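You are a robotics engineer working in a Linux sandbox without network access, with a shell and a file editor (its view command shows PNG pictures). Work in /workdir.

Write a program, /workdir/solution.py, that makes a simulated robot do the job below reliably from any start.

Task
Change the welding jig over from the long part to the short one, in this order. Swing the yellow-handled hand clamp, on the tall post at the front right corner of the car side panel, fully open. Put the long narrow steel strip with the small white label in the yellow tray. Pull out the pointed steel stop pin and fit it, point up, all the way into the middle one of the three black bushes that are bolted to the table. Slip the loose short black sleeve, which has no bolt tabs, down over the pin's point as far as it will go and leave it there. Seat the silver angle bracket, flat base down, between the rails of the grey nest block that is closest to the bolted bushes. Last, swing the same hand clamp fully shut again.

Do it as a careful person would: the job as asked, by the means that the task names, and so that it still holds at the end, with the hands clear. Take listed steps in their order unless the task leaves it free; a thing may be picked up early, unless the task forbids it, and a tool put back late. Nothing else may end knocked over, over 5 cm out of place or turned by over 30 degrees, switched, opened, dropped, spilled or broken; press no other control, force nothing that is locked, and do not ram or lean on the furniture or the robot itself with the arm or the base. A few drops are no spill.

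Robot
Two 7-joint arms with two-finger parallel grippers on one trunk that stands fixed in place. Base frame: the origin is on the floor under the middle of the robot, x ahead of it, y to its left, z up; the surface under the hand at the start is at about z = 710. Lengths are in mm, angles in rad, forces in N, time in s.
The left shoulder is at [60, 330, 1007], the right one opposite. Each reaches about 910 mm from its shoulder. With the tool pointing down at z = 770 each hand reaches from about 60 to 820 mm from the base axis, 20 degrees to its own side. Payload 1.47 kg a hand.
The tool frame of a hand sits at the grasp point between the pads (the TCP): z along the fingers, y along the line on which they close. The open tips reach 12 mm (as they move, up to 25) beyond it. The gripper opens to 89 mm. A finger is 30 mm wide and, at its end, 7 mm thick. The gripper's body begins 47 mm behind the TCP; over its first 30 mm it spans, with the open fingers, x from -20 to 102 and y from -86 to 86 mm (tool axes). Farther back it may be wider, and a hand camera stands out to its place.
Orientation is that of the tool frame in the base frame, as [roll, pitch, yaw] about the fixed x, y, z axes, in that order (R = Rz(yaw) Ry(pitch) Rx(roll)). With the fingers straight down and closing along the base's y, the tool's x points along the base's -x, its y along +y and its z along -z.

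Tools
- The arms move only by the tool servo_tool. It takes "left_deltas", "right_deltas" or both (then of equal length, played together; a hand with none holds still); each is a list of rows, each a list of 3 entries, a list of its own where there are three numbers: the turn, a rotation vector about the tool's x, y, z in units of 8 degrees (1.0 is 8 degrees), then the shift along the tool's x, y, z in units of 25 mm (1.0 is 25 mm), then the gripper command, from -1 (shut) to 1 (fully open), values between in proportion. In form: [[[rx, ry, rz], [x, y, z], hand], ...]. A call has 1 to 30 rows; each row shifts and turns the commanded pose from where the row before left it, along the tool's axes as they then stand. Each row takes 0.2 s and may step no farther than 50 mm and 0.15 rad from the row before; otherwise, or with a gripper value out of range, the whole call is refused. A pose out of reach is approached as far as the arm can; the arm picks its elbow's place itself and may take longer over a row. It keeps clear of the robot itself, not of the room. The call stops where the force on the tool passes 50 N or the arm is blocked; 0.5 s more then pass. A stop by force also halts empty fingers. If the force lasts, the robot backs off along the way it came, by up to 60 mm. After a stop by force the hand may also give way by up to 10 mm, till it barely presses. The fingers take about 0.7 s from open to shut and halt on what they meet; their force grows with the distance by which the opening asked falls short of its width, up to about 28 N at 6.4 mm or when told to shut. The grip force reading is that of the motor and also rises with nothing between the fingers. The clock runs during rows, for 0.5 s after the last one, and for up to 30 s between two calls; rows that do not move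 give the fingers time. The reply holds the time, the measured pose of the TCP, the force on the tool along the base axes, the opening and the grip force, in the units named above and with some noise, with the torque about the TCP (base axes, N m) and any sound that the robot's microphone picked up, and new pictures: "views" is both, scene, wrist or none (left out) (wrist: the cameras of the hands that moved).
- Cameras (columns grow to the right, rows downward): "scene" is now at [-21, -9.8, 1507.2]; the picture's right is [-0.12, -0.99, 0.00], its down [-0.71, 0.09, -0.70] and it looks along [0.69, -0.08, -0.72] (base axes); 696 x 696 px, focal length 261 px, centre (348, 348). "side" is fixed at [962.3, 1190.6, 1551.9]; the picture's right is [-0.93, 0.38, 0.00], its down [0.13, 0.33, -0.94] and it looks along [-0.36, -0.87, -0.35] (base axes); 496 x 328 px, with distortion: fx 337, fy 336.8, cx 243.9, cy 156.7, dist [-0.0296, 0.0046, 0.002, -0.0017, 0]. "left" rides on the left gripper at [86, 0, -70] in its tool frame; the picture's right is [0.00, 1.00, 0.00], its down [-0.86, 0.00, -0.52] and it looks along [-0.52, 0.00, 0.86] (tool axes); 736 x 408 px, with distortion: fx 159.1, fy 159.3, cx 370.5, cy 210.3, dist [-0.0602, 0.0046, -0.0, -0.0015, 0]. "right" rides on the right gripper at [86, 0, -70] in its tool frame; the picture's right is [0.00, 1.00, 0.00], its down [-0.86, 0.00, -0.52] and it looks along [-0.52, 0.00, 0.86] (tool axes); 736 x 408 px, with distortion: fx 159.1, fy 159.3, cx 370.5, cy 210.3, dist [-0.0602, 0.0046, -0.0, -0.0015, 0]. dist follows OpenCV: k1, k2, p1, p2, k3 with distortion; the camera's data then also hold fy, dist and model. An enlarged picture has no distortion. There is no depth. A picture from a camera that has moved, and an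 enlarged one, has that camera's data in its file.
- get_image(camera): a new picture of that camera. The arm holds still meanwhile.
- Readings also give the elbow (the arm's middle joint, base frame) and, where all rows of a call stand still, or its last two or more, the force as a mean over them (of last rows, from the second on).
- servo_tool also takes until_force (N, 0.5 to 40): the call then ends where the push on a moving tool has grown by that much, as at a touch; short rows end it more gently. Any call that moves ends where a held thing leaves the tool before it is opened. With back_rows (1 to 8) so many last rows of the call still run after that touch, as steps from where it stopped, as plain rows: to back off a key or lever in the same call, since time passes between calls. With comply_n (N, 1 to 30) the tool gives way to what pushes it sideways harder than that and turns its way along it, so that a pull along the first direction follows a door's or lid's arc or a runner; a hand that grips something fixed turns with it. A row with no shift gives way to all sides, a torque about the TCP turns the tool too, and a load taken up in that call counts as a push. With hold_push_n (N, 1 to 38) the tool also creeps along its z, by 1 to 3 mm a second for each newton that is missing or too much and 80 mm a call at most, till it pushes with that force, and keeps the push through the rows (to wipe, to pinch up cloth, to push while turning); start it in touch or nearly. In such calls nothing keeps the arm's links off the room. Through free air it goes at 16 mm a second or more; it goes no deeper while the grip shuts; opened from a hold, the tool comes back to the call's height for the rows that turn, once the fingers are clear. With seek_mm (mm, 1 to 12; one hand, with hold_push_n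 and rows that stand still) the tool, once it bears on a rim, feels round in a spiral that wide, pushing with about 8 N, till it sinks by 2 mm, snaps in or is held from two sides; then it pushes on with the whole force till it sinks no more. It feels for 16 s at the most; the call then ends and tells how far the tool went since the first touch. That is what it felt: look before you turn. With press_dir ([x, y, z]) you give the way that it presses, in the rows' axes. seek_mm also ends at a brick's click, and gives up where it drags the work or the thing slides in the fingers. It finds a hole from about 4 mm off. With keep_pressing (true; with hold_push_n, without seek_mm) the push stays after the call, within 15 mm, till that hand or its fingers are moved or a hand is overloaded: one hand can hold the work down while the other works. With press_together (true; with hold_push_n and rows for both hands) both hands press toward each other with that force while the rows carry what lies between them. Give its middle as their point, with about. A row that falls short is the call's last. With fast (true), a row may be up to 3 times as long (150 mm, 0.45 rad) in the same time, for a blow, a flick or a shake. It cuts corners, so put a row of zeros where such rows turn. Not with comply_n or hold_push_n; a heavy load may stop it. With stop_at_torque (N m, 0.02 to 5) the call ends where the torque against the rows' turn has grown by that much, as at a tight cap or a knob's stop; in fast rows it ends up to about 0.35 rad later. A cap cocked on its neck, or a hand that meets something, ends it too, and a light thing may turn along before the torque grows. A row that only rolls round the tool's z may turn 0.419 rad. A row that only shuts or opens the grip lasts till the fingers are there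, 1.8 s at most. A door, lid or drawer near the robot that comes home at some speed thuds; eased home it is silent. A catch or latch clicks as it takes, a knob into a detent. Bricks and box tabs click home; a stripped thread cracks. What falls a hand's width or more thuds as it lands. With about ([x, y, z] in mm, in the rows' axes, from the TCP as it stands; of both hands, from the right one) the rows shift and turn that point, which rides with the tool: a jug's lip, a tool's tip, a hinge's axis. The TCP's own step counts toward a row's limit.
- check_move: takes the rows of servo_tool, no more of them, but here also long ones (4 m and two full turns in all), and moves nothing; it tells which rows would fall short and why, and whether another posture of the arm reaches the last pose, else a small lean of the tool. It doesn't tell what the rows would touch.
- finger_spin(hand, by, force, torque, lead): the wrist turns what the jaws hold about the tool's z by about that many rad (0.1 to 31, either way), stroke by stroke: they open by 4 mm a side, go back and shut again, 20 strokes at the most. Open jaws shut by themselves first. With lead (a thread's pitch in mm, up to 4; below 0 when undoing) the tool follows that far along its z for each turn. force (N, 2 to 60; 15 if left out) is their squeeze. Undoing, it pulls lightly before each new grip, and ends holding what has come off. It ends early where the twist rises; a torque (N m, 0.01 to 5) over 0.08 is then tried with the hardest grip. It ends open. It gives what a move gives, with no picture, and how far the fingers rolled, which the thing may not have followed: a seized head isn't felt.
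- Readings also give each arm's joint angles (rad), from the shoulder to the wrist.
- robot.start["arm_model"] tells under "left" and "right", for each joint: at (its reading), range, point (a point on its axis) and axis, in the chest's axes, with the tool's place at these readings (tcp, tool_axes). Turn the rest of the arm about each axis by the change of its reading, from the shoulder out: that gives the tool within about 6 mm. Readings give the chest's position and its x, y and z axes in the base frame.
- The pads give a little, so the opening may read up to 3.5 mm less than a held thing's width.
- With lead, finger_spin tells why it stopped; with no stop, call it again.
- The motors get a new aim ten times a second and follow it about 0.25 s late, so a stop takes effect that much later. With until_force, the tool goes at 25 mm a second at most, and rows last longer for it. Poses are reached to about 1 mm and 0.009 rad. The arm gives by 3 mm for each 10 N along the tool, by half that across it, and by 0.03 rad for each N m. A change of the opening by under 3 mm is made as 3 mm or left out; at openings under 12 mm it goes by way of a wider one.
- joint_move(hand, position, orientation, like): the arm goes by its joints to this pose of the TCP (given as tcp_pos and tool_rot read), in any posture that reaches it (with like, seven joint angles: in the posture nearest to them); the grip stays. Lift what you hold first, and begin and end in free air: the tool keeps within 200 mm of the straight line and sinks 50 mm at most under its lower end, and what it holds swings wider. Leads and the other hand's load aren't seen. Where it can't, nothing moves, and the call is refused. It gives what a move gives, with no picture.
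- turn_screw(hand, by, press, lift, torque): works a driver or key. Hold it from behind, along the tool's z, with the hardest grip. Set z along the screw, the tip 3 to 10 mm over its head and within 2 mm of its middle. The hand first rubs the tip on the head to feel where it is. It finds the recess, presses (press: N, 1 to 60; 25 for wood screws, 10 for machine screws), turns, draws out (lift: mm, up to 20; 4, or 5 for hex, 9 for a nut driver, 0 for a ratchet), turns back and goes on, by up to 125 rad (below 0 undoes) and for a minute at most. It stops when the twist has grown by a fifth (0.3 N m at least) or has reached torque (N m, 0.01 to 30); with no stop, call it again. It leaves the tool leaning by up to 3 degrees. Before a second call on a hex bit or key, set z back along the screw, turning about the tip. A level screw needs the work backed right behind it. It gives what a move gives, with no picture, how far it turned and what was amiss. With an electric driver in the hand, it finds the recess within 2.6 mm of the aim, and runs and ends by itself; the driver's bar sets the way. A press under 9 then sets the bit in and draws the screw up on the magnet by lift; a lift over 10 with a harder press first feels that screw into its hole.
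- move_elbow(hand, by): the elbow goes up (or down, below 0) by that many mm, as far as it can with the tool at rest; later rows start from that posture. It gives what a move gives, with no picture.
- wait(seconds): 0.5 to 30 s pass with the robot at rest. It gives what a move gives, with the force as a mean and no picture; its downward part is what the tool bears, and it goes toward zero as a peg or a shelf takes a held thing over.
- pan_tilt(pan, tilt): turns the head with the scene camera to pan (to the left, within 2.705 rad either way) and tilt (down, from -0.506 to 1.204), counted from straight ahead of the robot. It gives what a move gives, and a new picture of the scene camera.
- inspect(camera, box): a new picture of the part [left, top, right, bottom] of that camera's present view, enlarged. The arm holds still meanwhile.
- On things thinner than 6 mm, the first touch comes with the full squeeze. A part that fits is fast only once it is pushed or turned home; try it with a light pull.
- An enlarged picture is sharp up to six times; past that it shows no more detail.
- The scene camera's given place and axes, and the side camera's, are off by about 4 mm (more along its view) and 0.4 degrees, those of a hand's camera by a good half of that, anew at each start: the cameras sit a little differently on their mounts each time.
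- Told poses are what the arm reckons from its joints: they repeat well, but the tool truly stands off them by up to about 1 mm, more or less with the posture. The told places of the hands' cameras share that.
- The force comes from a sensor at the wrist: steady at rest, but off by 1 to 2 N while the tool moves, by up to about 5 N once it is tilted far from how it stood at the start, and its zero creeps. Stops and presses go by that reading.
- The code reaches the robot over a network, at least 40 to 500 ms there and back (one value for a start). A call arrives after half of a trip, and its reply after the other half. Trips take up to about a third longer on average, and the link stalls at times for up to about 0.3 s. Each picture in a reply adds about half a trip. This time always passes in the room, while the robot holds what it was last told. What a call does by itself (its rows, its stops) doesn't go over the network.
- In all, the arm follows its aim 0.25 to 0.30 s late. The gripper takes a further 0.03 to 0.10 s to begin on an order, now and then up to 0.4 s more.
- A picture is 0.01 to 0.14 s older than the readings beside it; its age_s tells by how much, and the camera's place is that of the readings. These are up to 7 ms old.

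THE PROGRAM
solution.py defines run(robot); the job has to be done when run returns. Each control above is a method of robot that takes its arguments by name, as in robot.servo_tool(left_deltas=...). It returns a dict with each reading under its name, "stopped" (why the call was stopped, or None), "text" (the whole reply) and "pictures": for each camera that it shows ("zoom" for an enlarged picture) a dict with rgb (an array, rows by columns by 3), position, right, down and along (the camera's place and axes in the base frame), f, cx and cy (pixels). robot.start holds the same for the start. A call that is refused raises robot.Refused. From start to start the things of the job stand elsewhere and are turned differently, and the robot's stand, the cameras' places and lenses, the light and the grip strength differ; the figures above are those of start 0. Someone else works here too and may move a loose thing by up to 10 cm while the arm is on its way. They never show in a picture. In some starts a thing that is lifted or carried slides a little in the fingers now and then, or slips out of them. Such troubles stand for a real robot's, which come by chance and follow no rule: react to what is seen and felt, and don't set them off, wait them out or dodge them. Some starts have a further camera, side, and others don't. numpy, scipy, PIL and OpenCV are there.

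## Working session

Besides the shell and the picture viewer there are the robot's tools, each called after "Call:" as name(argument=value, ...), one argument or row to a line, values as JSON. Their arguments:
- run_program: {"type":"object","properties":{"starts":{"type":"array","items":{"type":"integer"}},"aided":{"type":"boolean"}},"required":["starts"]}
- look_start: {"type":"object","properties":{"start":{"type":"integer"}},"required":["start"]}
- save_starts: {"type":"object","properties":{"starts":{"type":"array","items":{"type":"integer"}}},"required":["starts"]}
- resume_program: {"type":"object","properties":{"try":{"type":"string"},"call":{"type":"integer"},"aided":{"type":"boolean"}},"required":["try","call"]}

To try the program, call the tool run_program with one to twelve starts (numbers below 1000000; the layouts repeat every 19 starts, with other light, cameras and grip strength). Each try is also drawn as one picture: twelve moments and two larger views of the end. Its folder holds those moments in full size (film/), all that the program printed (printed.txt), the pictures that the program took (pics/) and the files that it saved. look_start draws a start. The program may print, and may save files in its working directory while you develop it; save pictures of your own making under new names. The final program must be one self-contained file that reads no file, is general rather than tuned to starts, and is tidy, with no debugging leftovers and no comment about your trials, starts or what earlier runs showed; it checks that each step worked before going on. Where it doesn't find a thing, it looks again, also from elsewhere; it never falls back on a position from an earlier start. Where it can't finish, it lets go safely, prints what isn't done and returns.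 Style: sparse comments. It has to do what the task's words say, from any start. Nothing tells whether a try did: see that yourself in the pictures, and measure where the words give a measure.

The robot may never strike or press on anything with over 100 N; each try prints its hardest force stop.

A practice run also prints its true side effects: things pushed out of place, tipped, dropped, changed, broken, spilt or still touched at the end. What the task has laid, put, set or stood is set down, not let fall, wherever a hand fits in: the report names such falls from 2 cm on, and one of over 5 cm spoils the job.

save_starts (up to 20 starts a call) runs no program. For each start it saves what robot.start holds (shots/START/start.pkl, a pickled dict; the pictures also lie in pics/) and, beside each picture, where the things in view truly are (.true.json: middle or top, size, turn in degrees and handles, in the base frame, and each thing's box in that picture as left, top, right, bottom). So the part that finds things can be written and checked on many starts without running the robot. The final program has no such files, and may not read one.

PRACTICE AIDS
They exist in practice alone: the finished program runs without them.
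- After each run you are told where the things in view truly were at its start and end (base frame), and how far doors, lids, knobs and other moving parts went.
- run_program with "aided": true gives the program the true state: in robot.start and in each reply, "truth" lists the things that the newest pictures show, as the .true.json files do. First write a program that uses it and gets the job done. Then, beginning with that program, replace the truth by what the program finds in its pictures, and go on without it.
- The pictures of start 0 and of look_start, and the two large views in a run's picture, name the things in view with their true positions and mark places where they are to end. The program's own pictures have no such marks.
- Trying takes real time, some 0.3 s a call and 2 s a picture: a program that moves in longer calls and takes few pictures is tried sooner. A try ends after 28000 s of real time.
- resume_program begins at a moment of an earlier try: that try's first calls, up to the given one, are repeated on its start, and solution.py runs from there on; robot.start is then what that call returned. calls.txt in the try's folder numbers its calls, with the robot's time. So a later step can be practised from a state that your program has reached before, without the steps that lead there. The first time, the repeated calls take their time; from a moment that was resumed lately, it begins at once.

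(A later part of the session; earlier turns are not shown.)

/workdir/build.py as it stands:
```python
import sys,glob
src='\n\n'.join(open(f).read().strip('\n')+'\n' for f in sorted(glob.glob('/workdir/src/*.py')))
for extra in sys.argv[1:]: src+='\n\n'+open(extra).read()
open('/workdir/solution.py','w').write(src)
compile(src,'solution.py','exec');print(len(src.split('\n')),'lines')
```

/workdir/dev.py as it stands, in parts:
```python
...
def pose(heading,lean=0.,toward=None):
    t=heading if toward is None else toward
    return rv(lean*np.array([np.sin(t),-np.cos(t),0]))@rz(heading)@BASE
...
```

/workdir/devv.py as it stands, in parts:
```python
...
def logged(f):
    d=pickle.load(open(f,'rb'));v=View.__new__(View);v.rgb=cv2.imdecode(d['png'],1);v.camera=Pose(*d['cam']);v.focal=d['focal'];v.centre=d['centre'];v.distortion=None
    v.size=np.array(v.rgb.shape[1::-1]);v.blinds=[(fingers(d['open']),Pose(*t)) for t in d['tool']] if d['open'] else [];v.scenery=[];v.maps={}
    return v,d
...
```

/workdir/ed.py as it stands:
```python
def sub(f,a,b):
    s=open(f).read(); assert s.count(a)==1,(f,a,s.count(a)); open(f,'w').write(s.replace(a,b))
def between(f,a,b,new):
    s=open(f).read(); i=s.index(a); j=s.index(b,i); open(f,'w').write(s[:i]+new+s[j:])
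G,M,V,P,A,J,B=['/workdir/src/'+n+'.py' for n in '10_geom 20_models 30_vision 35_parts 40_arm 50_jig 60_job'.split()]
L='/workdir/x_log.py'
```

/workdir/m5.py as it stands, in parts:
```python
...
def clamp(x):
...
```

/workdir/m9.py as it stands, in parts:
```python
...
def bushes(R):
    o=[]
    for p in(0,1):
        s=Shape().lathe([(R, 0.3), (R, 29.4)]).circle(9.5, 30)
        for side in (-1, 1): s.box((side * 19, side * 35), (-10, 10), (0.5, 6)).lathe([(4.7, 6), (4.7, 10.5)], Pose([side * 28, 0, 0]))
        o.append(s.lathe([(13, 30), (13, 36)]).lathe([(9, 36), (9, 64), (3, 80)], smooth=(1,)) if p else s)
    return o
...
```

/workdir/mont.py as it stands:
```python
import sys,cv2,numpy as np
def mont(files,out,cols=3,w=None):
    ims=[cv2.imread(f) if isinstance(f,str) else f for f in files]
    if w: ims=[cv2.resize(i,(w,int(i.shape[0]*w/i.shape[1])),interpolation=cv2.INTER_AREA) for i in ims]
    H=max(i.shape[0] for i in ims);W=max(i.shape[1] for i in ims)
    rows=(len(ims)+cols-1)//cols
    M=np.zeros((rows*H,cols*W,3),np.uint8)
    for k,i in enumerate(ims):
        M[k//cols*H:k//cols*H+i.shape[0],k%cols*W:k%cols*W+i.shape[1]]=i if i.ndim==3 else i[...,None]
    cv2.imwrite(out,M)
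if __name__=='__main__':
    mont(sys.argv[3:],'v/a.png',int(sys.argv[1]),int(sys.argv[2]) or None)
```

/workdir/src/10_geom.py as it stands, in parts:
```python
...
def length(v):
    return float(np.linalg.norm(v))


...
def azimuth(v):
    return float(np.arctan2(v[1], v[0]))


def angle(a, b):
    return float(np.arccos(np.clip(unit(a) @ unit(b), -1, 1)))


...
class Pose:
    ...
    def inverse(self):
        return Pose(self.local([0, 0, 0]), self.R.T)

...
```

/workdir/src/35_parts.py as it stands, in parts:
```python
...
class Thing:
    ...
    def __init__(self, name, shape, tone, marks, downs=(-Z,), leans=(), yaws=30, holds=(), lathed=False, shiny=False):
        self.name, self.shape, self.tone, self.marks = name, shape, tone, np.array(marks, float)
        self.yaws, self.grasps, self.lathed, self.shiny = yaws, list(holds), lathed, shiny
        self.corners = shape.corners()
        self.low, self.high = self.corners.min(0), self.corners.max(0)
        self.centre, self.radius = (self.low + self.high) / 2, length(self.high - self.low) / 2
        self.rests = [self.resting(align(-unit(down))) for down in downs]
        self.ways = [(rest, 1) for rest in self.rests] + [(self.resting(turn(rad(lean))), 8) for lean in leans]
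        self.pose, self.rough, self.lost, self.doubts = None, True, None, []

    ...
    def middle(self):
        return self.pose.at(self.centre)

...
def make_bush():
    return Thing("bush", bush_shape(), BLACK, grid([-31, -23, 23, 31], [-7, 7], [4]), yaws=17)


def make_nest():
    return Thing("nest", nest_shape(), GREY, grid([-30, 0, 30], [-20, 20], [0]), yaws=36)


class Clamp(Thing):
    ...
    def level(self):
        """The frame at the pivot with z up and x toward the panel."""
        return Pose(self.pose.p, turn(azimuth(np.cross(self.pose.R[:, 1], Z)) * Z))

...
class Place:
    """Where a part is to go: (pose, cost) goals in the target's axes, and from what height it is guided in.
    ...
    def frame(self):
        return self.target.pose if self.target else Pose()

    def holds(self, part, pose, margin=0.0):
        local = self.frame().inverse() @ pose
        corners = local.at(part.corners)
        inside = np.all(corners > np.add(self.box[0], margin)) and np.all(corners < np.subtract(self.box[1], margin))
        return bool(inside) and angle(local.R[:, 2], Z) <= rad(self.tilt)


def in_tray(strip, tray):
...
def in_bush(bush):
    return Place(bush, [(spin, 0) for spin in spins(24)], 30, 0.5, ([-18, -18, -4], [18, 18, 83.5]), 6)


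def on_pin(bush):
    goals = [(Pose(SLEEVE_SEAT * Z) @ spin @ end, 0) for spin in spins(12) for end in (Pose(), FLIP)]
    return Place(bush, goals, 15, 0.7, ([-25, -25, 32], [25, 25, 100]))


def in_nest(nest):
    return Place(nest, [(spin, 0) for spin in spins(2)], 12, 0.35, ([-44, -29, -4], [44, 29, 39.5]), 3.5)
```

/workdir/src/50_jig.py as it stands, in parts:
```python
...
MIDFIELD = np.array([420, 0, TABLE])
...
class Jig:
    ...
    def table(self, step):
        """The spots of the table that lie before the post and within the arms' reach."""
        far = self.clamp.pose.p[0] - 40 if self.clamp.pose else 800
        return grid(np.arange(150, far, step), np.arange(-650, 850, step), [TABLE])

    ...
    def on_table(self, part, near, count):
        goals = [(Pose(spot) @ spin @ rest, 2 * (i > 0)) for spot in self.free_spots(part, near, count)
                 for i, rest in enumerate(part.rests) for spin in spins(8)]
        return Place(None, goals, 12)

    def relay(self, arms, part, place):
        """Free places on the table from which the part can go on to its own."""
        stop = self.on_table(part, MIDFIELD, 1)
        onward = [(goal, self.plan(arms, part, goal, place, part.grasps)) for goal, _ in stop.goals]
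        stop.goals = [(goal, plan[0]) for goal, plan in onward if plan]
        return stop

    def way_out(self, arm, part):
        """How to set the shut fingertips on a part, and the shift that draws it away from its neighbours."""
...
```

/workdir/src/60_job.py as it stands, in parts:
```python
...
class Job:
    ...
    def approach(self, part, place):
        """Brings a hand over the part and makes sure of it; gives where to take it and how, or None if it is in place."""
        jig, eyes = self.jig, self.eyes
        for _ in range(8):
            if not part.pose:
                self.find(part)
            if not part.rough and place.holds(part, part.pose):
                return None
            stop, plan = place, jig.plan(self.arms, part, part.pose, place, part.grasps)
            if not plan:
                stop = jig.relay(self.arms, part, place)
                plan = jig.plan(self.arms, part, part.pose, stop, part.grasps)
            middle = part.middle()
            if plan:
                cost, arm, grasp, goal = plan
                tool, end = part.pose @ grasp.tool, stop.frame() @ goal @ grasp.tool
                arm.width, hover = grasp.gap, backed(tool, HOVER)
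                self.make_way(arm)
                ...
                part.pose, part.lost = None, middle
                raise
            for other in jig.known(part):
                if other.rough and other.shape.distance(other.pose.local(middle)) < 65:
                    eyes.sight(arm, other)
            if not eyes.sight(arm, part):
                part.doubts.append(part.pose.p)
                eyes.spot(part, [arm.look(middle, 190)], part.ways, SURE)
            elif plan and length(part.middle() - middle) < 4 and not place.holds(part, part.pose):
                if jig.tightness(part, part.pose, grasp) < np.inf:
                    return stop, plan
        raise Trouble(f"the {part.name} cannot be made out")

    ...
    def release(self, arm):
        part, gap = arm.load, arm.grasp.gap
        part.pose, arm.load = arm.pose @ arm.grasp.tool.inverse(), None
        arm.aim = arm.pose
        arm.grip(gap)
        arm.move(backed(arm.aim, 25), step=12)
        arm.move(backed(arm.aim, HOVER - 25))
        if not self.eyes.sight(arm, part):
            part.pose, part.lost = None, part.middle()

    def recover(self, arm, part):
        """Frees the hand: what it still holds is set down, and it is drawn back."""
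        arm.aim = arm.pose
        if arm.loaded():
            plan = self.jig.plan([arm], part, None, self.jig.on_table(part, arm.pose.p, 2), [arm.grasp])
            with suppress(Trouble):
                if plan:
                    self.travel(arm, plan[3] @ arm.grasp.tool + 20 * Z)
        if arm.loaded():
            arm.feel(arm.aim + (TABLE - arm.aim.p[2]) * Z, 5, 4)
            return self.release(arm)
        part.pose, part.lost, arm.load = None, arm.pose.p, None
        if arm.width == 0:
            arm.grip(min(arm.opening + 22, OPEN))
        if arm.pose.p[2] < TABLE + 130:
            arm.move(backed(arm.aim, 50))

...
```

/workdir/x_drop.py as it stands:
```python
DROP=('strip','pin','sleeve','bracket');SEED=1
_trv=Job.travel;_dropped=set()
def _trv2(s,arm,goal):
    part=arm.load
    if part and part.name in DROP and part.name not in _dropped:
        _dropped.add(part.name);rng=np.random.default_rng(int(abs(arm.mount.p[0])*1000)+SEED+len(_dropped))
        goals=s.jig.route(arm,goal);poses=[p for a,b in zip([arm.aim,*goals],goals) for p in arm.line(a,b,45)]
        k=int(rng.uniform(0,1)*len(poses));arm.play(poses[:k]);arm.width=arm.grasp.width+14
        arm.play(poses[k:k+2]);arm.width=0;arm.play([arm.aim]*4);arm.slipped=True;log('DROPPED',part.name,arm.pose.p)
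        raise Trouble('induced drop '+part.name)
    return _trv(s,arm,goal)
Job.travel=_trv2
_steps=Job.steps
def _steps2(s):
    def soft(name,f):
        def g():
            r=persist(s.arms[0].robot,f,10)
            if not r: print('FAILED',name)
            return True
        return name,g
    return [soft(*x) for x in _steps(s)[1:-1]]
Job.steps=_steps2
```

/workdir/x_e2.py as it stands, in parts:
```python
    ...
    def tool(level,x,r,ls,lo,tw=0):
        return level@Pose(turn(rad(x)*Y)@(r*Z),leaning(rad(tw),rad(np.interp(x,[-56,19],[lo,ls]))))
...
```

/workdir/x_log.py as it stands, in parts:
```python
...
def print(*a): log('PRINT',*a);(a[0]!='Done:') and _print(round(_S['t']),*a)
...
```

```bash
cd /workdir && grep -E "PRINT|STOP|spot |plan|> |way out|feel 3|sight (sleeve|bracket)|grip left 0" runs/026_start3/log.txt | cut -c1-190 | sed -n '14,60p'; echo; awk '/Done: fit/,0' runs/026_start9/log.txt | grep -E "PRINT|STOP|spot |plan|> |way out|feel 3|sight (sleeve|bracket)|grip left 0|reaches" | cut -c1-220 | head -70
```

```text
 124.6 #56 sight bracket True [0.79, 0.82] d [-0.2 -0.9 -0.1] [363.2 228.5 710.1] tilt 0.0 yaw -18.8 err [ 0.2 -0.4  0.1] tilt 0 yaw -18.0 013_bracket
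 124.6 #57 sight sleeve True [0.97] d [-0.3 -0.7  0.4] [357.9 129.5 709.5] tilt 0.0 yaw 0.0 err [-0.1 -0.5 -0.5] tilt 0 yaw -141.0 014_sleeve
 124.6 #57 way out sleeve [357.9 129.5 724.5] shift [ 15.3 -37.    0. ] head -34
 134.2 #60 feel 3 True left [  0.    0.8 -29.6] f [-0.1 -0.1  0.8] tq [0.  0.5 0. ]
 139.6 #63 PRINT Trouble: there was no room to take the sleeve
 147.1 #70 spot sleeve 1 True [372.8  96.4 709.2] tilt 0.2 yaw -0.0 err [-0.3  0.4 -0.8] tilt 0 yaw -141.0 015_spot_sleeve
 147.1 #70 plan sleeve (0.0, 'left', 'w', 41, 'lean', 0, 'head', -30, '->', 0, -29)
 161.2 #73 sight sleeve True [0.89] d [-0.2 -0.9  0.3] [372.6  95.5 709.5] tilt 0.0 yaw 0.0 err [-0.4 -0.5 -0.5] tilt 0 yaw -141.0 016_sleeve
 167.1 #77 grip left 0 -> 0.0 p [371.6  96.3 742.2] f [ 0.3 -0.2  0.1] q [ 0.1  0.3  0.5  2.5 -0.3  0.4  0.4]
 168.1 #78 grip left 22 -> 21.8 p [371.7  96.2 742.2] f [ 0.3 -0.1  0.3] q [ 0.1  0.3  0.5  2.5 -0.3  0.4  0.4]
 169.3 #79 PRINT Trouble: the fingers missed the sleeve
 176.5 #86 spot sleeve 1 True [276.1 113.9 709.5] tilt 0.2 yaw 0.0 err [ 0.1  0.8 -0.5] tilt 0 yaw -137.0 017_spot_sleeve
 176.5 #86 plan sleeve (0.7, 'right', 'w', 41, 'lean', 0, 'head', 75, '->', 0, 46)
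 191.7 #89 sight sleeve True [0.97] d [-0.1 -0.5  0. ] [276.  113.3 709.5] tilt 0.0 yaw 0.0 err [ 0.   0.3 -0.5] tilt 0 yaw -137.0 018_sleeve
 199.6 #93 grip right 0 -> 42.5 p [277.  113.3 743.3] f [-0.3 -1.2  2.3] q [ 0.3  0.7  0.8  2.1 -0.8  0.7  0.3]
 210.9 #101 grip right 63 -> 62.9 p [531.7 101.9 808.2] f [0.1 0.1 0.2] q [ 0.3  0.9  0.7  1.3 -0.6  1.1  0.3]
 213.6 #104 sight sleeve True [0.97] d [-0.2  0.2 -1.2] [530.6 101.  773.7] tilt 0.3 yaw -29.5 err [-0.3 -0.  -1.3] tilt 3 yaw -168.0 021_sleeve
 213.6 #104 PRINT Done: slip the sleeve over the pin
 213.6 #104 way out bracket [363.2 228.6 728.1] shift [ 15.3 -37.    0. ] head -19
 233.5 #109 feel 3 True left [ 0.6 -0.  -2.6] f [-0.1 -0.6  0.8] tq [ 0.4 -0.1 -0.1]
 238.9 #112 PRINT Trouble: there was no room to take the bracket
 245.9 #119 spot bracket 1 True [379.1 196.5 710.5] tilt 0.5 yaw -19.0 err [0.1 0.4 0.5] tilt 0 yaw -19.0 022_spot_bracket
 245.9 #119 plan bracket (2.0, 'left', 'w', 2.9, 'lean', 1, 'head', -19, '->', 0, 90)
 287.9 #122 sight bracket True [0.85] d [ 0.2 -0.5 -0.3] [379.3 196.  710.2] tilt 0.0 yaw -18.7 err [0.3 0.1 0.2] tilt 0 yaw -19.0 023_bracket
 293.9 #126 grip left 0 -> 3.0 p [386.6 218.3 749.9] f [0.  0.2 0.2] q [-0.1  0.1  0.4  2.7 -0.1  0.3  0.1]
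 293.9 #127 sight bracket True [0.82] d [-0.2  0.2  0. ] [379.1 196.2 710.2] tilt 0.2 yaw -18.5 err [ 0.1 -0.7  0.2] tilt 0 yaw -19.0 024_bracket
 312.8 #140 grip left 25 -> 24.8 p [526.9 339.6 779.6] f [-0.3 -0.1 -0.2] q [-0.3  0.3  0.3  2.3 -0.2  0.6  1.7]
 315.5 #143 sight bracket True [0.87] d [ 0.1 -0.3 -0.1] [550.4 339.8 740.5] tilt 0.1 yaw 90.2 err [-0.7 -0.2  0.5] tilt 0 yaw 90.0 027_bracket
 315.5 #143 PRINT Done: seat the bracket in the nest

 147.3 #73 PRINT Done: fit the pin into the middle bush
 163.9 #78 sight sleeve True [0.96] d [-0.3  0.2  0.6] [368.4  82.5 709.7] tilt 0.0 yaw 0.0 err [ 0.4 -0.5 -0.3] tilt 0 yaw -89.0 017_sleeve
 163.9 #78 way out sleeve [368.4  82.5 724.7] shift [ 37.  -15.3   0. ] head -39
 171.7 #80 feel 3 True left [ -0.4  -0.6 -30.1] f [ 0.4 -0.4  0.5] tq [0.7 0.6 0.1]
 176.9 #83 PRINT Trouble: there was no room to take the sleeve
 183.4 #89 spot sleeve 1 True [400.7  68.  708.9] tilt 0.2 yaw -0.0 err [ 0.7 -1.  -1.1] tilt 0 yaw -89.0 018_spot_sleeve
 183.4 #89 plan sleeve (0.0, 'left', 'w', 41, 'lean', 0, 'head', -30, '->', 0, -30)
 198.1 #92 sight sleeve True [0.86] d [-0.   0.6  0.7] [400.7  68.6 709.6] tilt 0.0 yaw -0.0 err [ 0.6 -0.4 -0.4] tilt 0 yaw -89.0 019_sleeve
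 205.0 #96 grip left 0 -> 42.3 p [401.1  69.2 742.1] f [ 0.3 -0.1  0.6] q [ 0.1  0.4  0.5  2.4 -0.4  0.5  0.4]
 218.4 #105 grip left 63 -> 63.2 p [531.2  99.1 806.9] f [ 0.1 -0.3  0.8] q [-0.   0.4  0.5  2.  -0.3  0.8  0.1]
 221.2 #108 sight sleeve True [0.96] d [ 0.1 -0.2  0.3] [531.3  99.  775.3] tilt 0.7 yaw -0.1 err [ 1.5 -0.1  1.3] tilt 1 yaw -88.0 022_sleeve
 221.2 #108 PRINT Done: slip the sleeve over the pin
 225.7 #110 sight bracket True [0.86] d [1.1 1.2 0.5] [351.6 327.1 710.4] tilt 0.1 yaw -179.9 err [0.6 0.  0.4] tilt 0 yaw -180.0 023_bracket
 225.7 #110 way out bracket [351.6 327.  728.4] shift [ 15.3 -37.    0. ] head -1
 234.4 #112 feel 3 True left [-0.1  0.  -3.2] f [-0.1 -0.5  0.9] tq [ 0.8 -0.2  0. ]
 238.5 #114 PRINT Trouble: there was no room to take the bracket
 245.2 #121 spot bracket 1 True [365.9 296.1 709.9] tilt 0.4 yaw -179.6 err [-0.  -1.  -0.1] tilt 0 yaw 180.0 024_spot_bracket
 245.2 #121 plan bracket (2.5, 'left', 'w', 2.9, 'lean', 0, 'head', 0, '->', 0, -90)
 288.1 #124 sight bracket True [0.82] d [1.4 1.2 0.6] [367.2 297.2 710.5] tilt 0.1 yaw 179.9 err [1.2 0.1 0.5] tilt 0 yaw 180.0 025_bracket
 294.5 #128 grip left 0 -> 2.7 p [367.5 274.1 749.4] f [ 0.4 -0.6  0.9] q [-0.2  0.   0.3  2.8 -0.   0.3  0.2]
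 294.5 #129 sight bracket True [0.79, 0.78] d [-0.5  0.6 -0.3] [366.8 297.8 710.3] tilt 0.0 yaw -179.8 err [ 0.8 -0.3  0.3] tilt 0 yaw -180.0 026_bracket
 299.9 #131    STOP servo_tool stopped in row 9 (left hand): the held thing left the tool; the commanded pose is now the measured one
 301.0 #132 grip left 22 -> 21.9 p [419.2 317.1 806. ] f [-0.1 -0.6  1.1] q [-0.1 -0.1  0.1  2.6  0.   0.6 -1. ]
 302.3 #133 PRINT Trouble: the left hand did not get there (stopped in row 9 (left hand): the held thing left the tool; the commanded pose is now the measured one)
 309.2 #139 spot bracket 1 True [406.3 321.  709.6] tilt 1.2 yaw 142.1 err [ 0.1 -0.5 -0.4] tilt 0 yaw 141.0 027_spot_bracket
 309.2 #139 plan bracket (2.3, 'left', 'w', 2.9, 'lean', 1, 'head', -38, '->', 0, -90)
 351.4 #141 sight bracket True [0.81] d [ 0.8 -0.1  0.8] [407.1 320.9 710.4] tilt 0.1 yaw 140.8 err [ 1.  -0.2  0.4] tilt 0 yaw 141.0 028_bracket
 357.9 #145 grip left 0 -> 2.7 p [393.4 303.6 749. ] f [0. 0. 1.] q [-0.1  0.1  0.2  2.7 -0.1  0.3 -0.6]
 357.9 #146 sight bracket True [0.79, 0.78] d [ 0.6  1.6 -0.2] [407.7 322.5 710.1] tilt 0.1 yaw 141.4 err [0.6 0.4 0.1] tilt 0 yaw 141.0 029_bracket
 363.1 #148    STOP servo_tool stopped in row 9 (left hand): the held thing left the tool; the commanded pose is now the measured one
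 364.2 #149 grip left 22 -> 21.9 p [528.3 340.9 807.9] f [-0.1 -0.6  0.6] q [-0.2  0.2  0.1  2.2 -0.1  0.7 -1.5]
 365.5 #150 PRINT Trouble: the left hand did not get there (stopped in row 9 (left hand): the held thing left the tool; the commanded pose is now the measured one)
 373.4 #156 spot bracket 1 True [458.6 337.4 734.5] tilt 88.9 yaw 89.0 err [-0.4 -0.3 -0.2] tilt 90 yaw 89.0 030_spot_bracket
 373.4 #156 plan bracket None
 373.4 #156 plan bracket None
 416.5 #159 sight bracket True [0.68, 0.72] d [ 0.1  0.7 -0. ] [458.7 338.1 734.5] tilt 90.0 yaw 89.1 err [-0.3  0.4 -0.6] tilt 90 yaw 89.0 031_bracket
 416.5 #159 plan bracket None
 416.5 #159 plan bracket None
 416.5 #159 way out bracket [440.7 338.4 734.4] shift [ -0. -40.   0.] head 1
 426.4 #161 feel 3 True left [ 0.  -0.4 -3.1] f [-0.3 -0.6  0.9] tq [ 0.8 -0.3 -0.1]
 431.7 #164 PRINT Trouble: there was no room to take the bracket
 437.5 #170 spot bracket 1 True [460.  303.1 734.9] tilt 88.7 yaw 88.7 err [-1.  -0.5  0.2] tilt 90 yaw 89.0 032_spot_bracket
 437.5 #170 plan bracket None
 437.5 #170 plan bracket (19.8, 'right', 'w', 80, 'lean', 59, 'head', -1, '->', 30, 180)
 437.5 #171    > right hand would fall short: row 3, 4, 5, 6, 7, 8, 9, 10, 11, 12, 13, 14 (row 3: the arm would meet the other arm; short by 129.0 mm and 0.332 rad; another posture of the arm reaches the last pose)
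 437.5 #171 reaches False
 437.5 #171 plan bracket None
 437.5 #171 plan bracket (27.8, 'right', 'w', 80, 'lean', 59, 'head', -1, '->', 30, 180)
 437.5 #172    > right hand would fall short: row 3, 4, 5, 6, 7, 8, 9, 10, 11, 12, 13, 14 (row 3: the arm would meet the other arm; short by 129.0 mm and 0.332 rad; another posture of the arm reaches the last pose)
 437.5 #172 reaches False
 437.5 #172 plan bracket None
 437.5 #172 plan bracket (35.8, 'right', 'w', 80, 'lean', 59, 'head', -1, '->', 30, 180)
 437.5 #173    > right hand would fall short: row 3, 4, 5, 6, 7, 8, 9, 10, 11, 12, 13, 14 (row 3: the arm would meet the other arm; short by 129.0 mm and 0.332 rad; another posture of the arm reaches the last pose)
 437.5 #173 reaches False
 437.5 #173 plan bracket None
 437.5 #173 plan bracket (43.8, 'right', 'w', 80, 'lean', 59, 'head', -1, '->', 30, 180)
 437.5 #174    > right hand would fall short: row 3, 4, 5, 6, 7, 8, 9, 10, 11, 12, 13, 14 (row 3: the arm would meet the other arm; short by 129.0 mm and 0.332 rad; another posture of the arm reaches the last pose)
 437.5 #174 reaches False
 437.5 #174 plan bracket None
 437.5 #174 plan bracket (51.8, 'right', 'w', 80, 'lean', 59, 'head', -1, '->', 30, 180)
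 437.5 #175    > right hand would fall short: row 3, 4, 5, 6, 7, 8, 9, 10, 11, 12, 13, 14 (row 3: the arm would meet the other arm; short by 129.0 mm and 0.332 rad; another posture of the arm reaches the last pose)
 437.5 #175 reaches False
 437.5 #175 plan bracket None
 437.5 #175 plan bracket (59.8, 'right', 'w', 80, 'lean', 59, 'head', -1, '->', 30, 180)
 437.5 #176    > right hand would fall short: row 3, 4, 5, 6, 7, 8, 9, 10, 11, 12, 13, 14 (row 3: the arm would meet the other arm; short by 129.0 mm and 0.332 rad; another posture of the arm reaches the last pose)
 437.5 #176 reaches False
 437.5 #176 plan bracket None
 437.5 #176 plan bracket (67.8, 'right', 'w', 80, 'lean', 59, 'head', -1, '->', 30, 180)
 437.5 #177    > right hand would fall short: row 3, 4, 5, 6, 7, 8, 9, 10, 11, 12, 13, 14 (row 3: the arm would meet the other arm; short by 129.0 mm and 0.332 rad; another posture of the arm reaches the last pose)
 437.5 #177 reaches False
```

```bash
cd /workdir && python3 - <<'EOF'
from ed import *
between(J,'    def relay(self','    def way_out(','''    def next_move(self, arms, part, place):
        """The best (stop, plan) for a part: straight to its place, or by way of free spots on the table."""
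        best = place, self.plan(arms, part, part.pose, place, part.grasps)
        for _ in range(2):
            if best[1] and best[1][0] < 12:
                break
            stop = self.on_table(part, MIDFIELD, 1)
            onward = [(goal, self.plan(arms, part, goal, place, part.grasps)) for goal, _ in stop.goals]
            place = Place(None, [(goal, plan[0] + 2) for goal, plan in onward if plan], stop.entry)
            plan = self.plan(arms, part, part.pose, place, part.grasps)
            if plan and (not best[1] or plan[0] < best[1][0]):
                best = place, plan
        return best

''')
between(B,'            stop, plan = place, jig.plan','            middle = part.middle()','''            stop, plan = jig.next_move(self.arms, part, place)
''')
EOF
cat > t16.py <<'EOF'
from devv import *
class FA(Arm):
    def __init__(s,side):
        s.side=side;s.outward=1 if side=='left' else -1;s.shoulder=np.array([60,330*s.outward,1007.]);s.misses=[]
arms=[FA('left'),FA('right')]
def world(f):
    v,d=logged(f);jig=Jig()
    for n,a,b in d['known']:
        if n=='bush': t=make_bush();jig.bushes.append(t)
        elif n=='nest': t=make_nest();jig.nests.append(t)
        else: t=getattr(jig,n)
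        t.pose=Pose(a,b);t.rough=False
    jig.post.pose=jig.clamp.level()
    bush=min(jig.bushes,key=lambda a:sum(length(a.pose.p-b.pose.p) for b in jig.bushes));nest=min(jig.nests,key=lambda a:min(length(a.pose.p-b.pose.p) for b in jig.bushes))
    return jig,dict(bracket=in_nest(nest),pin=in_bush(bush),sleeve=on_pin(bush),strip=in_tray(jig.strip,jig.tray))
def chain(jig,part,place):
    for i in range(4):
        t0=time.time();stop,r=jig.next_move(arms,part,place)
        if not r: print('   none',round(time.time()-t0));break
        t=part.pose@r[2].tool;u=stop.frame()@r[3]@r[2].tool
        print('  ',round(float(r[0]),1),r[1].side,'w',r[2].width,'lean',round(np.degrees(angle(t.R[:,2],-Z))),'head',round(np.degrees(azimuth(t.R[:,0]))),'->',round(np.degrees(angle(u.R[:,2],-Z))),round(np.degrees(azimuth(u.R[:,0]))),u.p,'s',round(time.time()-t0))
        if stop is place: break
        part.pose=r[3]
if __name__=='__main__':
  for f,n in [('026_start9/031_bracket','bracket'),('026_start9/032_spot_bracket','bracket'),('024_start14/034_bracket','bracket'),('024_start4/009_strip','strip')]:
    jig,pl=world('runs/'+f+'.pkl');print(f);chain(jig,getattr(jig,n),pl[n])
EOF
python3 t16.py
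```

```text
026_start9/031_bracket
   28.4 left w 80 lean 0 head -1 -> 0 -90 [360.  116.  739.1] s 5
   20.1 left w 80 lean 60 head -90 -> 30 -135 [361.1 121.1 735. ] s 4
   1.8 left w 2.9 lean 0 head -45 -> 0 90 [527.5 340.3 779.9] s 0
026_start9/032_spot_bracket
   21.9 right w 80 lean 59 head -1 -> 30 180 [361.6 120.  735. ] s 4
   2.1 left w 2.9 lean 0 head -90 -> 0 90 [527.5 340.3 779.9] s 0
024_start14/034_bracket
   26.6 left w 80 lean 0 head -3 -> 0 -45 [432.8 -22.8 739.1] s 4
   18.6 left w 80 lean 60 head -45 -> 30 -135 [431.1 -18.9 735. ] s 4
   1.8 left w 2.9 lean 0 head -45 -> 0 90 [527.  339.1 779.5] s 0
024_start4/009_strip
   none 2
```

```bash
cd /workdir && python3 - <<'EOF'
from ed import *
sub(B,'''            if not part.rough and place.holds(part, part.pose):
                return None
            stop, plan = jig.next_move(self.arms, part, place)
''','''            stop, plan = jig.next_move(self.arms, part, place)
            if not part.rough and place.holds(part, part.pose) and not (part.dropped and plan and plan[0] < 8):
                return None
''')
sub(B,'''            elif plan and length(part.middle() - middle) < 4 and not place.holds(part, part.pose):
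''','''            elif plan and length(part.middle() - middle) < 4 and (part.dropped or not place.holds(part, part.pose)):
''')
sub(B,'''        part.pose, arm.load = arm.pose @ arm.grasp.tool.inverse(), None
''','''        part.pose, part.dropped, arm.load = arm.pose @ arm.grasp.tool.inverse(), False, None
''')
sub(B,'''        part.pose, part.lost, arm.load = None, arm.pose.p, None
''','''        part.pose, part.lost, part.dropped, arm.load = None, arm.pose.p, bool(arm.load), None
''')
sub(P,'''self.pose, self.rough, self.lost, self.doubts = None, True, None, []''','''self.pose, self.rough, self.lost, self.dropped, self.doubts = None, True, None, False, []''')
sub('/workdir/x_drop.py',"DROP=('strip','pin','sleeve','bracket');SEED=1","DROP=dict(strip=(.8,1),pin=(.2,1),bracket=(.55,.9));SEED=2")
sub('/workdir/x_drop.py',"rng.uniform(0,1)","rng.uniform(*DROP[part.name])")
EOF
python3 build.py x_log.py x_drop.py
```

```text
1575 lines
```

Call:
run_program(
  starts=[4,9,10,14,1,15],
  aided=true,
)

```text
start 4: the program ran to its end; ended at 520 s after 247 calls; force stops 0; side effects: none; picture: runs/027_start4/film.png
truly, at the start (base frame, mm): front right hand clamp middle [823.0, -118.0, 1195.0], turned to -0.0 degrees (shut 0.0, open 75.0); test coupon middle [605.0, 273.0, 760.0], turned -90.0 degrees; pin tray middle [350.0, -125.0, 727.0], turned -158.0 degrees; locating pin middle [580.0, -330.0, 750.0], turned -90.0 degrees; middle pin bush top [580.0, 50.0, 710.0], turned -90.0 degrees; spare bush middle [450.0, 46.0, 725.0], turned 37.0 degrees; gusset bracket middle [422.0, 133.0, 728.0], turned -150.0 degrees; right bracket nest top [600.0, 290.0, 740.0], turned -90.0 degrees
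truly, at the end (base frame, mm): front right hand clamp middle [823.0, -118.0, 1195.0], turned to -0.0 degrees (shut 0.0, open 75.0); test coupon middle [350.0, -126.0, 726.0], turned -38.0 degrees; pin tray middle [350.0, -125.0, 727.0], turned -158.0 degrees; locating pin middle [580.0, 50.0, 750.0], turned -145.0 degrees; middle pin bush top [580.0, 50.0, 710.0], turned -90.0 degrees; spare bush middle [580.0, 50.0, 789.0], turned 76.0 degrees; gusset bracket middle [601.0, 289.0, 758.0], turned 90.0 degrees; right bracket nest top [600.0, 290.0, 740.0], turned -90.0 degrees
truly, parts that move: front right hand clamp turns from 0 (shut) to 75 (open) degrees: -0 at the start, -0 to -0 on the way, -0 at the end
72 Trouble: induced drop strip
171 Trouble: induced drop pin
241 Trouble: there was no room to take the pin
300 Trouble: there was no room to take the pin
403 Trouble: induced drop bracket
t 520 calls 247 cpu 195 MB 197

start 9: the program ran to its end; ended at 590 s after 242 calls; force stops 0; side effects: none; picture: runs/027_start9/film.png
truly, at the start (base frame, mm): front right hand clamp middle [773.0, -68.0, 1195.0], turned to -0.0 degrees (shut 0.0, open 75.0); test coupon middle [555.0, 323.0, 760.0], turned -90.0 degrees; pin tray middle [379.0, -89.0, 727.0], turned -3.0 degrees; locating pin middle [530.0, -280.0, 750.0], turned -90.0 degrees; middle pin bush top [530.0, 100.0, 710.0], turned -90.0 degrees; spare bush middle [368.0, 83.0, 725.0], turned -89.0 degrees; gusset bracket middle [351.0, 327.0, 728.0], turned -180.0 degrees; right bracket nest top [550.0, 340.0, 740.0], turned -90.0 degrees
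truly, at the end (base frame, mm): front right hand clamp middle [773.0, -68.0, 1195.0], turned to -0.0 degrees (shut 0.0, open 75.0); test coupon middle [379.0, -90.0, 726.0], turned -123.0 degrees; pin tray middle [379.0, -89.0, 727.0], turned -3.0 degrees; locating pin middle [531.0, 100.0, 750.0], turned -46.0 degrees; middle pin bush top [530.0, 100.0, 710.0], turned -90.0 degrees; spare bush middle [531.0, 100.0, 790.0], turned -89.0 degrees; gusset bracket middle [550.0, 340.0, 758.0], turned 90.0 degrees; right bracket nest top [550.0, 340.0, 740.0], turned -90.0 degrees
truly, parts that move: front right hand clamp turns from 0 (shut) to 75 (open) degrees: -0 at the start, -0 to -0 on the way, -0 at the end
71 Trouble: induced drop strip
122 Trouble: the strip did not come along
210 Trouble: induced drop pin
302 Trouble: induced drop bracket
402 Trouble: there was no room to take the bracket
466 Trouble: the left hand did not get there (stopped in row 14 (left hand): the held thing left the tool; the commanded pose is now the measured one)
t 590 calls 242 cpu 355 MB 202

start 10: the program ran to its end; ended at 514 s after 266 calls; force stops 0; side effects: none; picture: runs/027_start10/film.png
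truly, at the start (base frame, mm): front right hand clamp middle [773.0, -68.0, 1195.0], turned to -0.0 degrees (shut 0.0, open 75.0); test coupon middle [555.0, 323.0, 760.0], turned -90.0 degrees; pin tray middle [342.0, -248.0, 727.0], turned -92.0 degrees; locating pin middle [530.0, -280.0, 750.0], turned -90.0 degrees; middle pin bush top [530.0, 100.0, 710.0], turned -90.0 degrees; spare bush middle [373.0, 50.0, 725.0], turned -74.0 degrees; gusset bracket middle [386.0, 235.0, 728.0], turned 61.0 degrees; right bracket nest top [550.0, 340.0, 740.0], turned -90.0 degrees
truly, at the end (base frame, mm): front right hand clamp middle [773.0, -68.0, 1195.0], turned to -0.0 degrees (shut 0.0, open 75.0); test coupon middle [342.0, -248.0, 726.0], turned 178.0 degrees; pin tray middle [342.0, -248.0, 727.0], turned -91.0 degrees; locating pin middle [530.0, 100.0, 750.0], turned 100.0 degrees; middle pin bush top [530.0, 100.0, 710.0], turned -90.0 degrees; spare bush middle [530.0, 100.0, 790.0], turned -44.0 degrees; gusset bracket middle [550.0, 340.0, 758.0], turned 90.0 degrees; right bracket nest top [550.0, 340.0, 740.0], turned -90.0 degrees
truly, parts that move: front right hand clamp turns from 0 (shut) to 75 (open) degrees: -0 at the start, -0 to -0 on the way, -0 at the end
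95 Trouble: induced drop strip
142 Trouble: the fingers missed the strip
233 Trouble: induced drop pin
293 Trouble: there was no room to take the pin
390 Trouble: induced drop bracket
t 514 calls 266 cpu 179 MB 198

start 14: the program ran to its end; ended at 556 s after 233 calls; force stops 0; side effects: none; picture: runs/027_start14/film.png
truly, at the start (base frame, mm): front right hand clamp middle [773.0, -68.0, 1195.0], turned to -0.0 degrees (shut 0.0, open 75.0); test coupon middle [555.0, 323.0, 760.0], turned -90.0 degrees; pin tray middle [277.0, -233.0, 727.0], turned 5.0 degrees; locating pin middle [530.0, -280.0, 750.0], turned -90.0 degrees; middle pin bush top [530.0, 100.0, 710.0], turned -90.0 degrees; spare bush middle [391.0, 40.0, 725.0], turned 47.0 degrees; gusset bracket middle [380.0, 215.0, 728.0], turned -102.0 degrees; right bracket nest top [550.0, 340.0, 740.0], turned -90.0 degrees
truly, at the end (base frame, mm): front right hand clamp middle [773.0, -68.0, 1195.0], turned to -0.0 degrees (shut 0.0, open 75.0); test coupon middle [278.0, -234.0, 726.0], turned 125.0 degrees; pin tray middle [277.0, -233.0, 727.0], turned 5.0 degrees; locating pin middle [529.0, 100.0, 750.0], turned -109.0 degrees; middle pin bush top [530.0, 100.0, 710.0], turned -90.0 degrees; spare bush middle [530.0, 99.0, 790.0], turned 48.0 degrees; gusset bracket middle [551.0, 340.0, 758.0], turned 90.0 degrees; right bracket nest top [550.0, 340.0, 740.0], turned -90.0 degrees
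truly, parts that move: front right hand clamp turns from 0 (shut) to 75 (open) degrees: -0 at the start, -0 to -0 on the way, -0 at the end
76 Trouble: induced drop strip
193 Trouble: induced drop pin
322 Trouble: induced drop bracket
394 Trouble: the left hand did not get there (stopped in row 4 (left hand): the held thing left the tool; the commanded pose is now the measured one)
t 556 calls 233 cpu 215 MB 207

start 1: the program ran to its end; ended at 350 s after 182 calls; force stops 0; side effects: none; picture: runs/027_start1/film.png
truly, at the start (base frame, mm): front right hand clamp middle [773.0, -68.0, 1195.0], turned to -0.0 degrees (shut 0.0, open 75.0); test coupon middle [555.0, 323.0, 760.0], turned -90.0 degrees; pin tray middle [301.0, -146.0, 727.0], turned 101.0 degrees; locating pin middle [530.0, -280.0, 750.0], turned -90.0 degrees; middle pin bush top [530.0, 100.0, 710.0], turned -90.0 degrees; spare bush middle [396.0, 65.0, 725.0], turned 121.0 degrees; gusset bracket middle [427.0, 169.0, 728.0], turned 79.0 degrees; right bracket nest top [550.0, 340.0, 740.0], turned -90.0 degrees
truly, at the end (base frame, mm): front right hand clamp middle [773.0, -68.0, 1195.0], turned to -0.0 degrees (shut 0.0, open 75.0); test coupon middle [318.0, -110.0, 726.0], turned -165.0 degrees; pin tray middle [301.0, -146.0, 727.0], turned 101.0 degrees; locating pin middle [530.0, 100.0, 750.0], turned -44.0 degrees; middle pin bush top [530.0, 100.0, 710.0], turned -90.0 degrees; spare bush middle [531.0, 100.0, 790.0], turned 121.0 degrees; gusset bracket middle [550.0, 341.0, 758.0], turned 90.0 degrees; right bracket nest top [550.0, 340.0, 740.0], turned -90.0 degrees
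truly, parts that move: front right hand clamp turns from 0 (shut) to 75 (open) degrees: -0 at the start, -0 to -0 on the way, -0 at the end
68 Trouble: induced drop strip
133 Trouble: induced drop pin
218 Trouble: induced drop bracket
t 350 calls 182 cpu 131 MB 202

start 15: the program ran to its end; ended at 383 s after 202 calls; force stops 0; side effects: none; picture: runs/027_start15/film.png
truly, at the start (base frame, mm): front right hand clamp middle [773.0, -68.0, 1195.0], turned to -0.0 degrees (shut 0.0, open 75.0); test coupon middle [555.0, 323.0, 760.0], turned -90.0 degrees; pin tray middle [305.0, -123.0, 727.0], turned 158.0 degrees; locating pin middle [530.0, -280.0, 750.0], turned -90.0 degrees; middle pin bush top [530.0, 100.0, 710.0], turned -90.0 degrees; spare bush middle [387.0, 127.0, 725.0], turned -110.0 degrees; gusset bracket middle [370.0, 289.0, 728.0], turned 149.0 degrees; right bracket nest top [550.0, 340.0, 740.0], turned -90.0 degrees
truly, at the end (base frame, mm): front right hand clamp middle [773.0, -68.0, 1195.0], turned to -0.0 degrees (shut 0.0, open 75.0); test coupon middle [305.0, -125.0, 726.0], turned -142.0 degrees; pin tray middle [305.0, -123.0, 727.0], turned 158.0 degrees; locating pin middle [530.0, 100.0, 750.0], turned -78.0 degrees; middle pin bush top [530.0, 100.0, 710.0], turned -90.0 degrees; spare bush middle [531.0, 100.0, 790.0], turned -110.0 degrees; gusset bracket middle [550.0, 340.0, 758.0], turned 91.0 degrees; right bracket nest top [550.0, 340.0, 740.0], turned -90.0 degrees
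truly, parts that move: front right hand clamp turns from 0 (shut) to 75 (open) degrees: -0 at the start, -0 to -0 on the way, -0 at the end
71 Trouble: induced drop strip
153 Trouble: induced drop pin
243 Trouble: induced drop bracket
t 383 calls 202 cpu 127 MB 203
```

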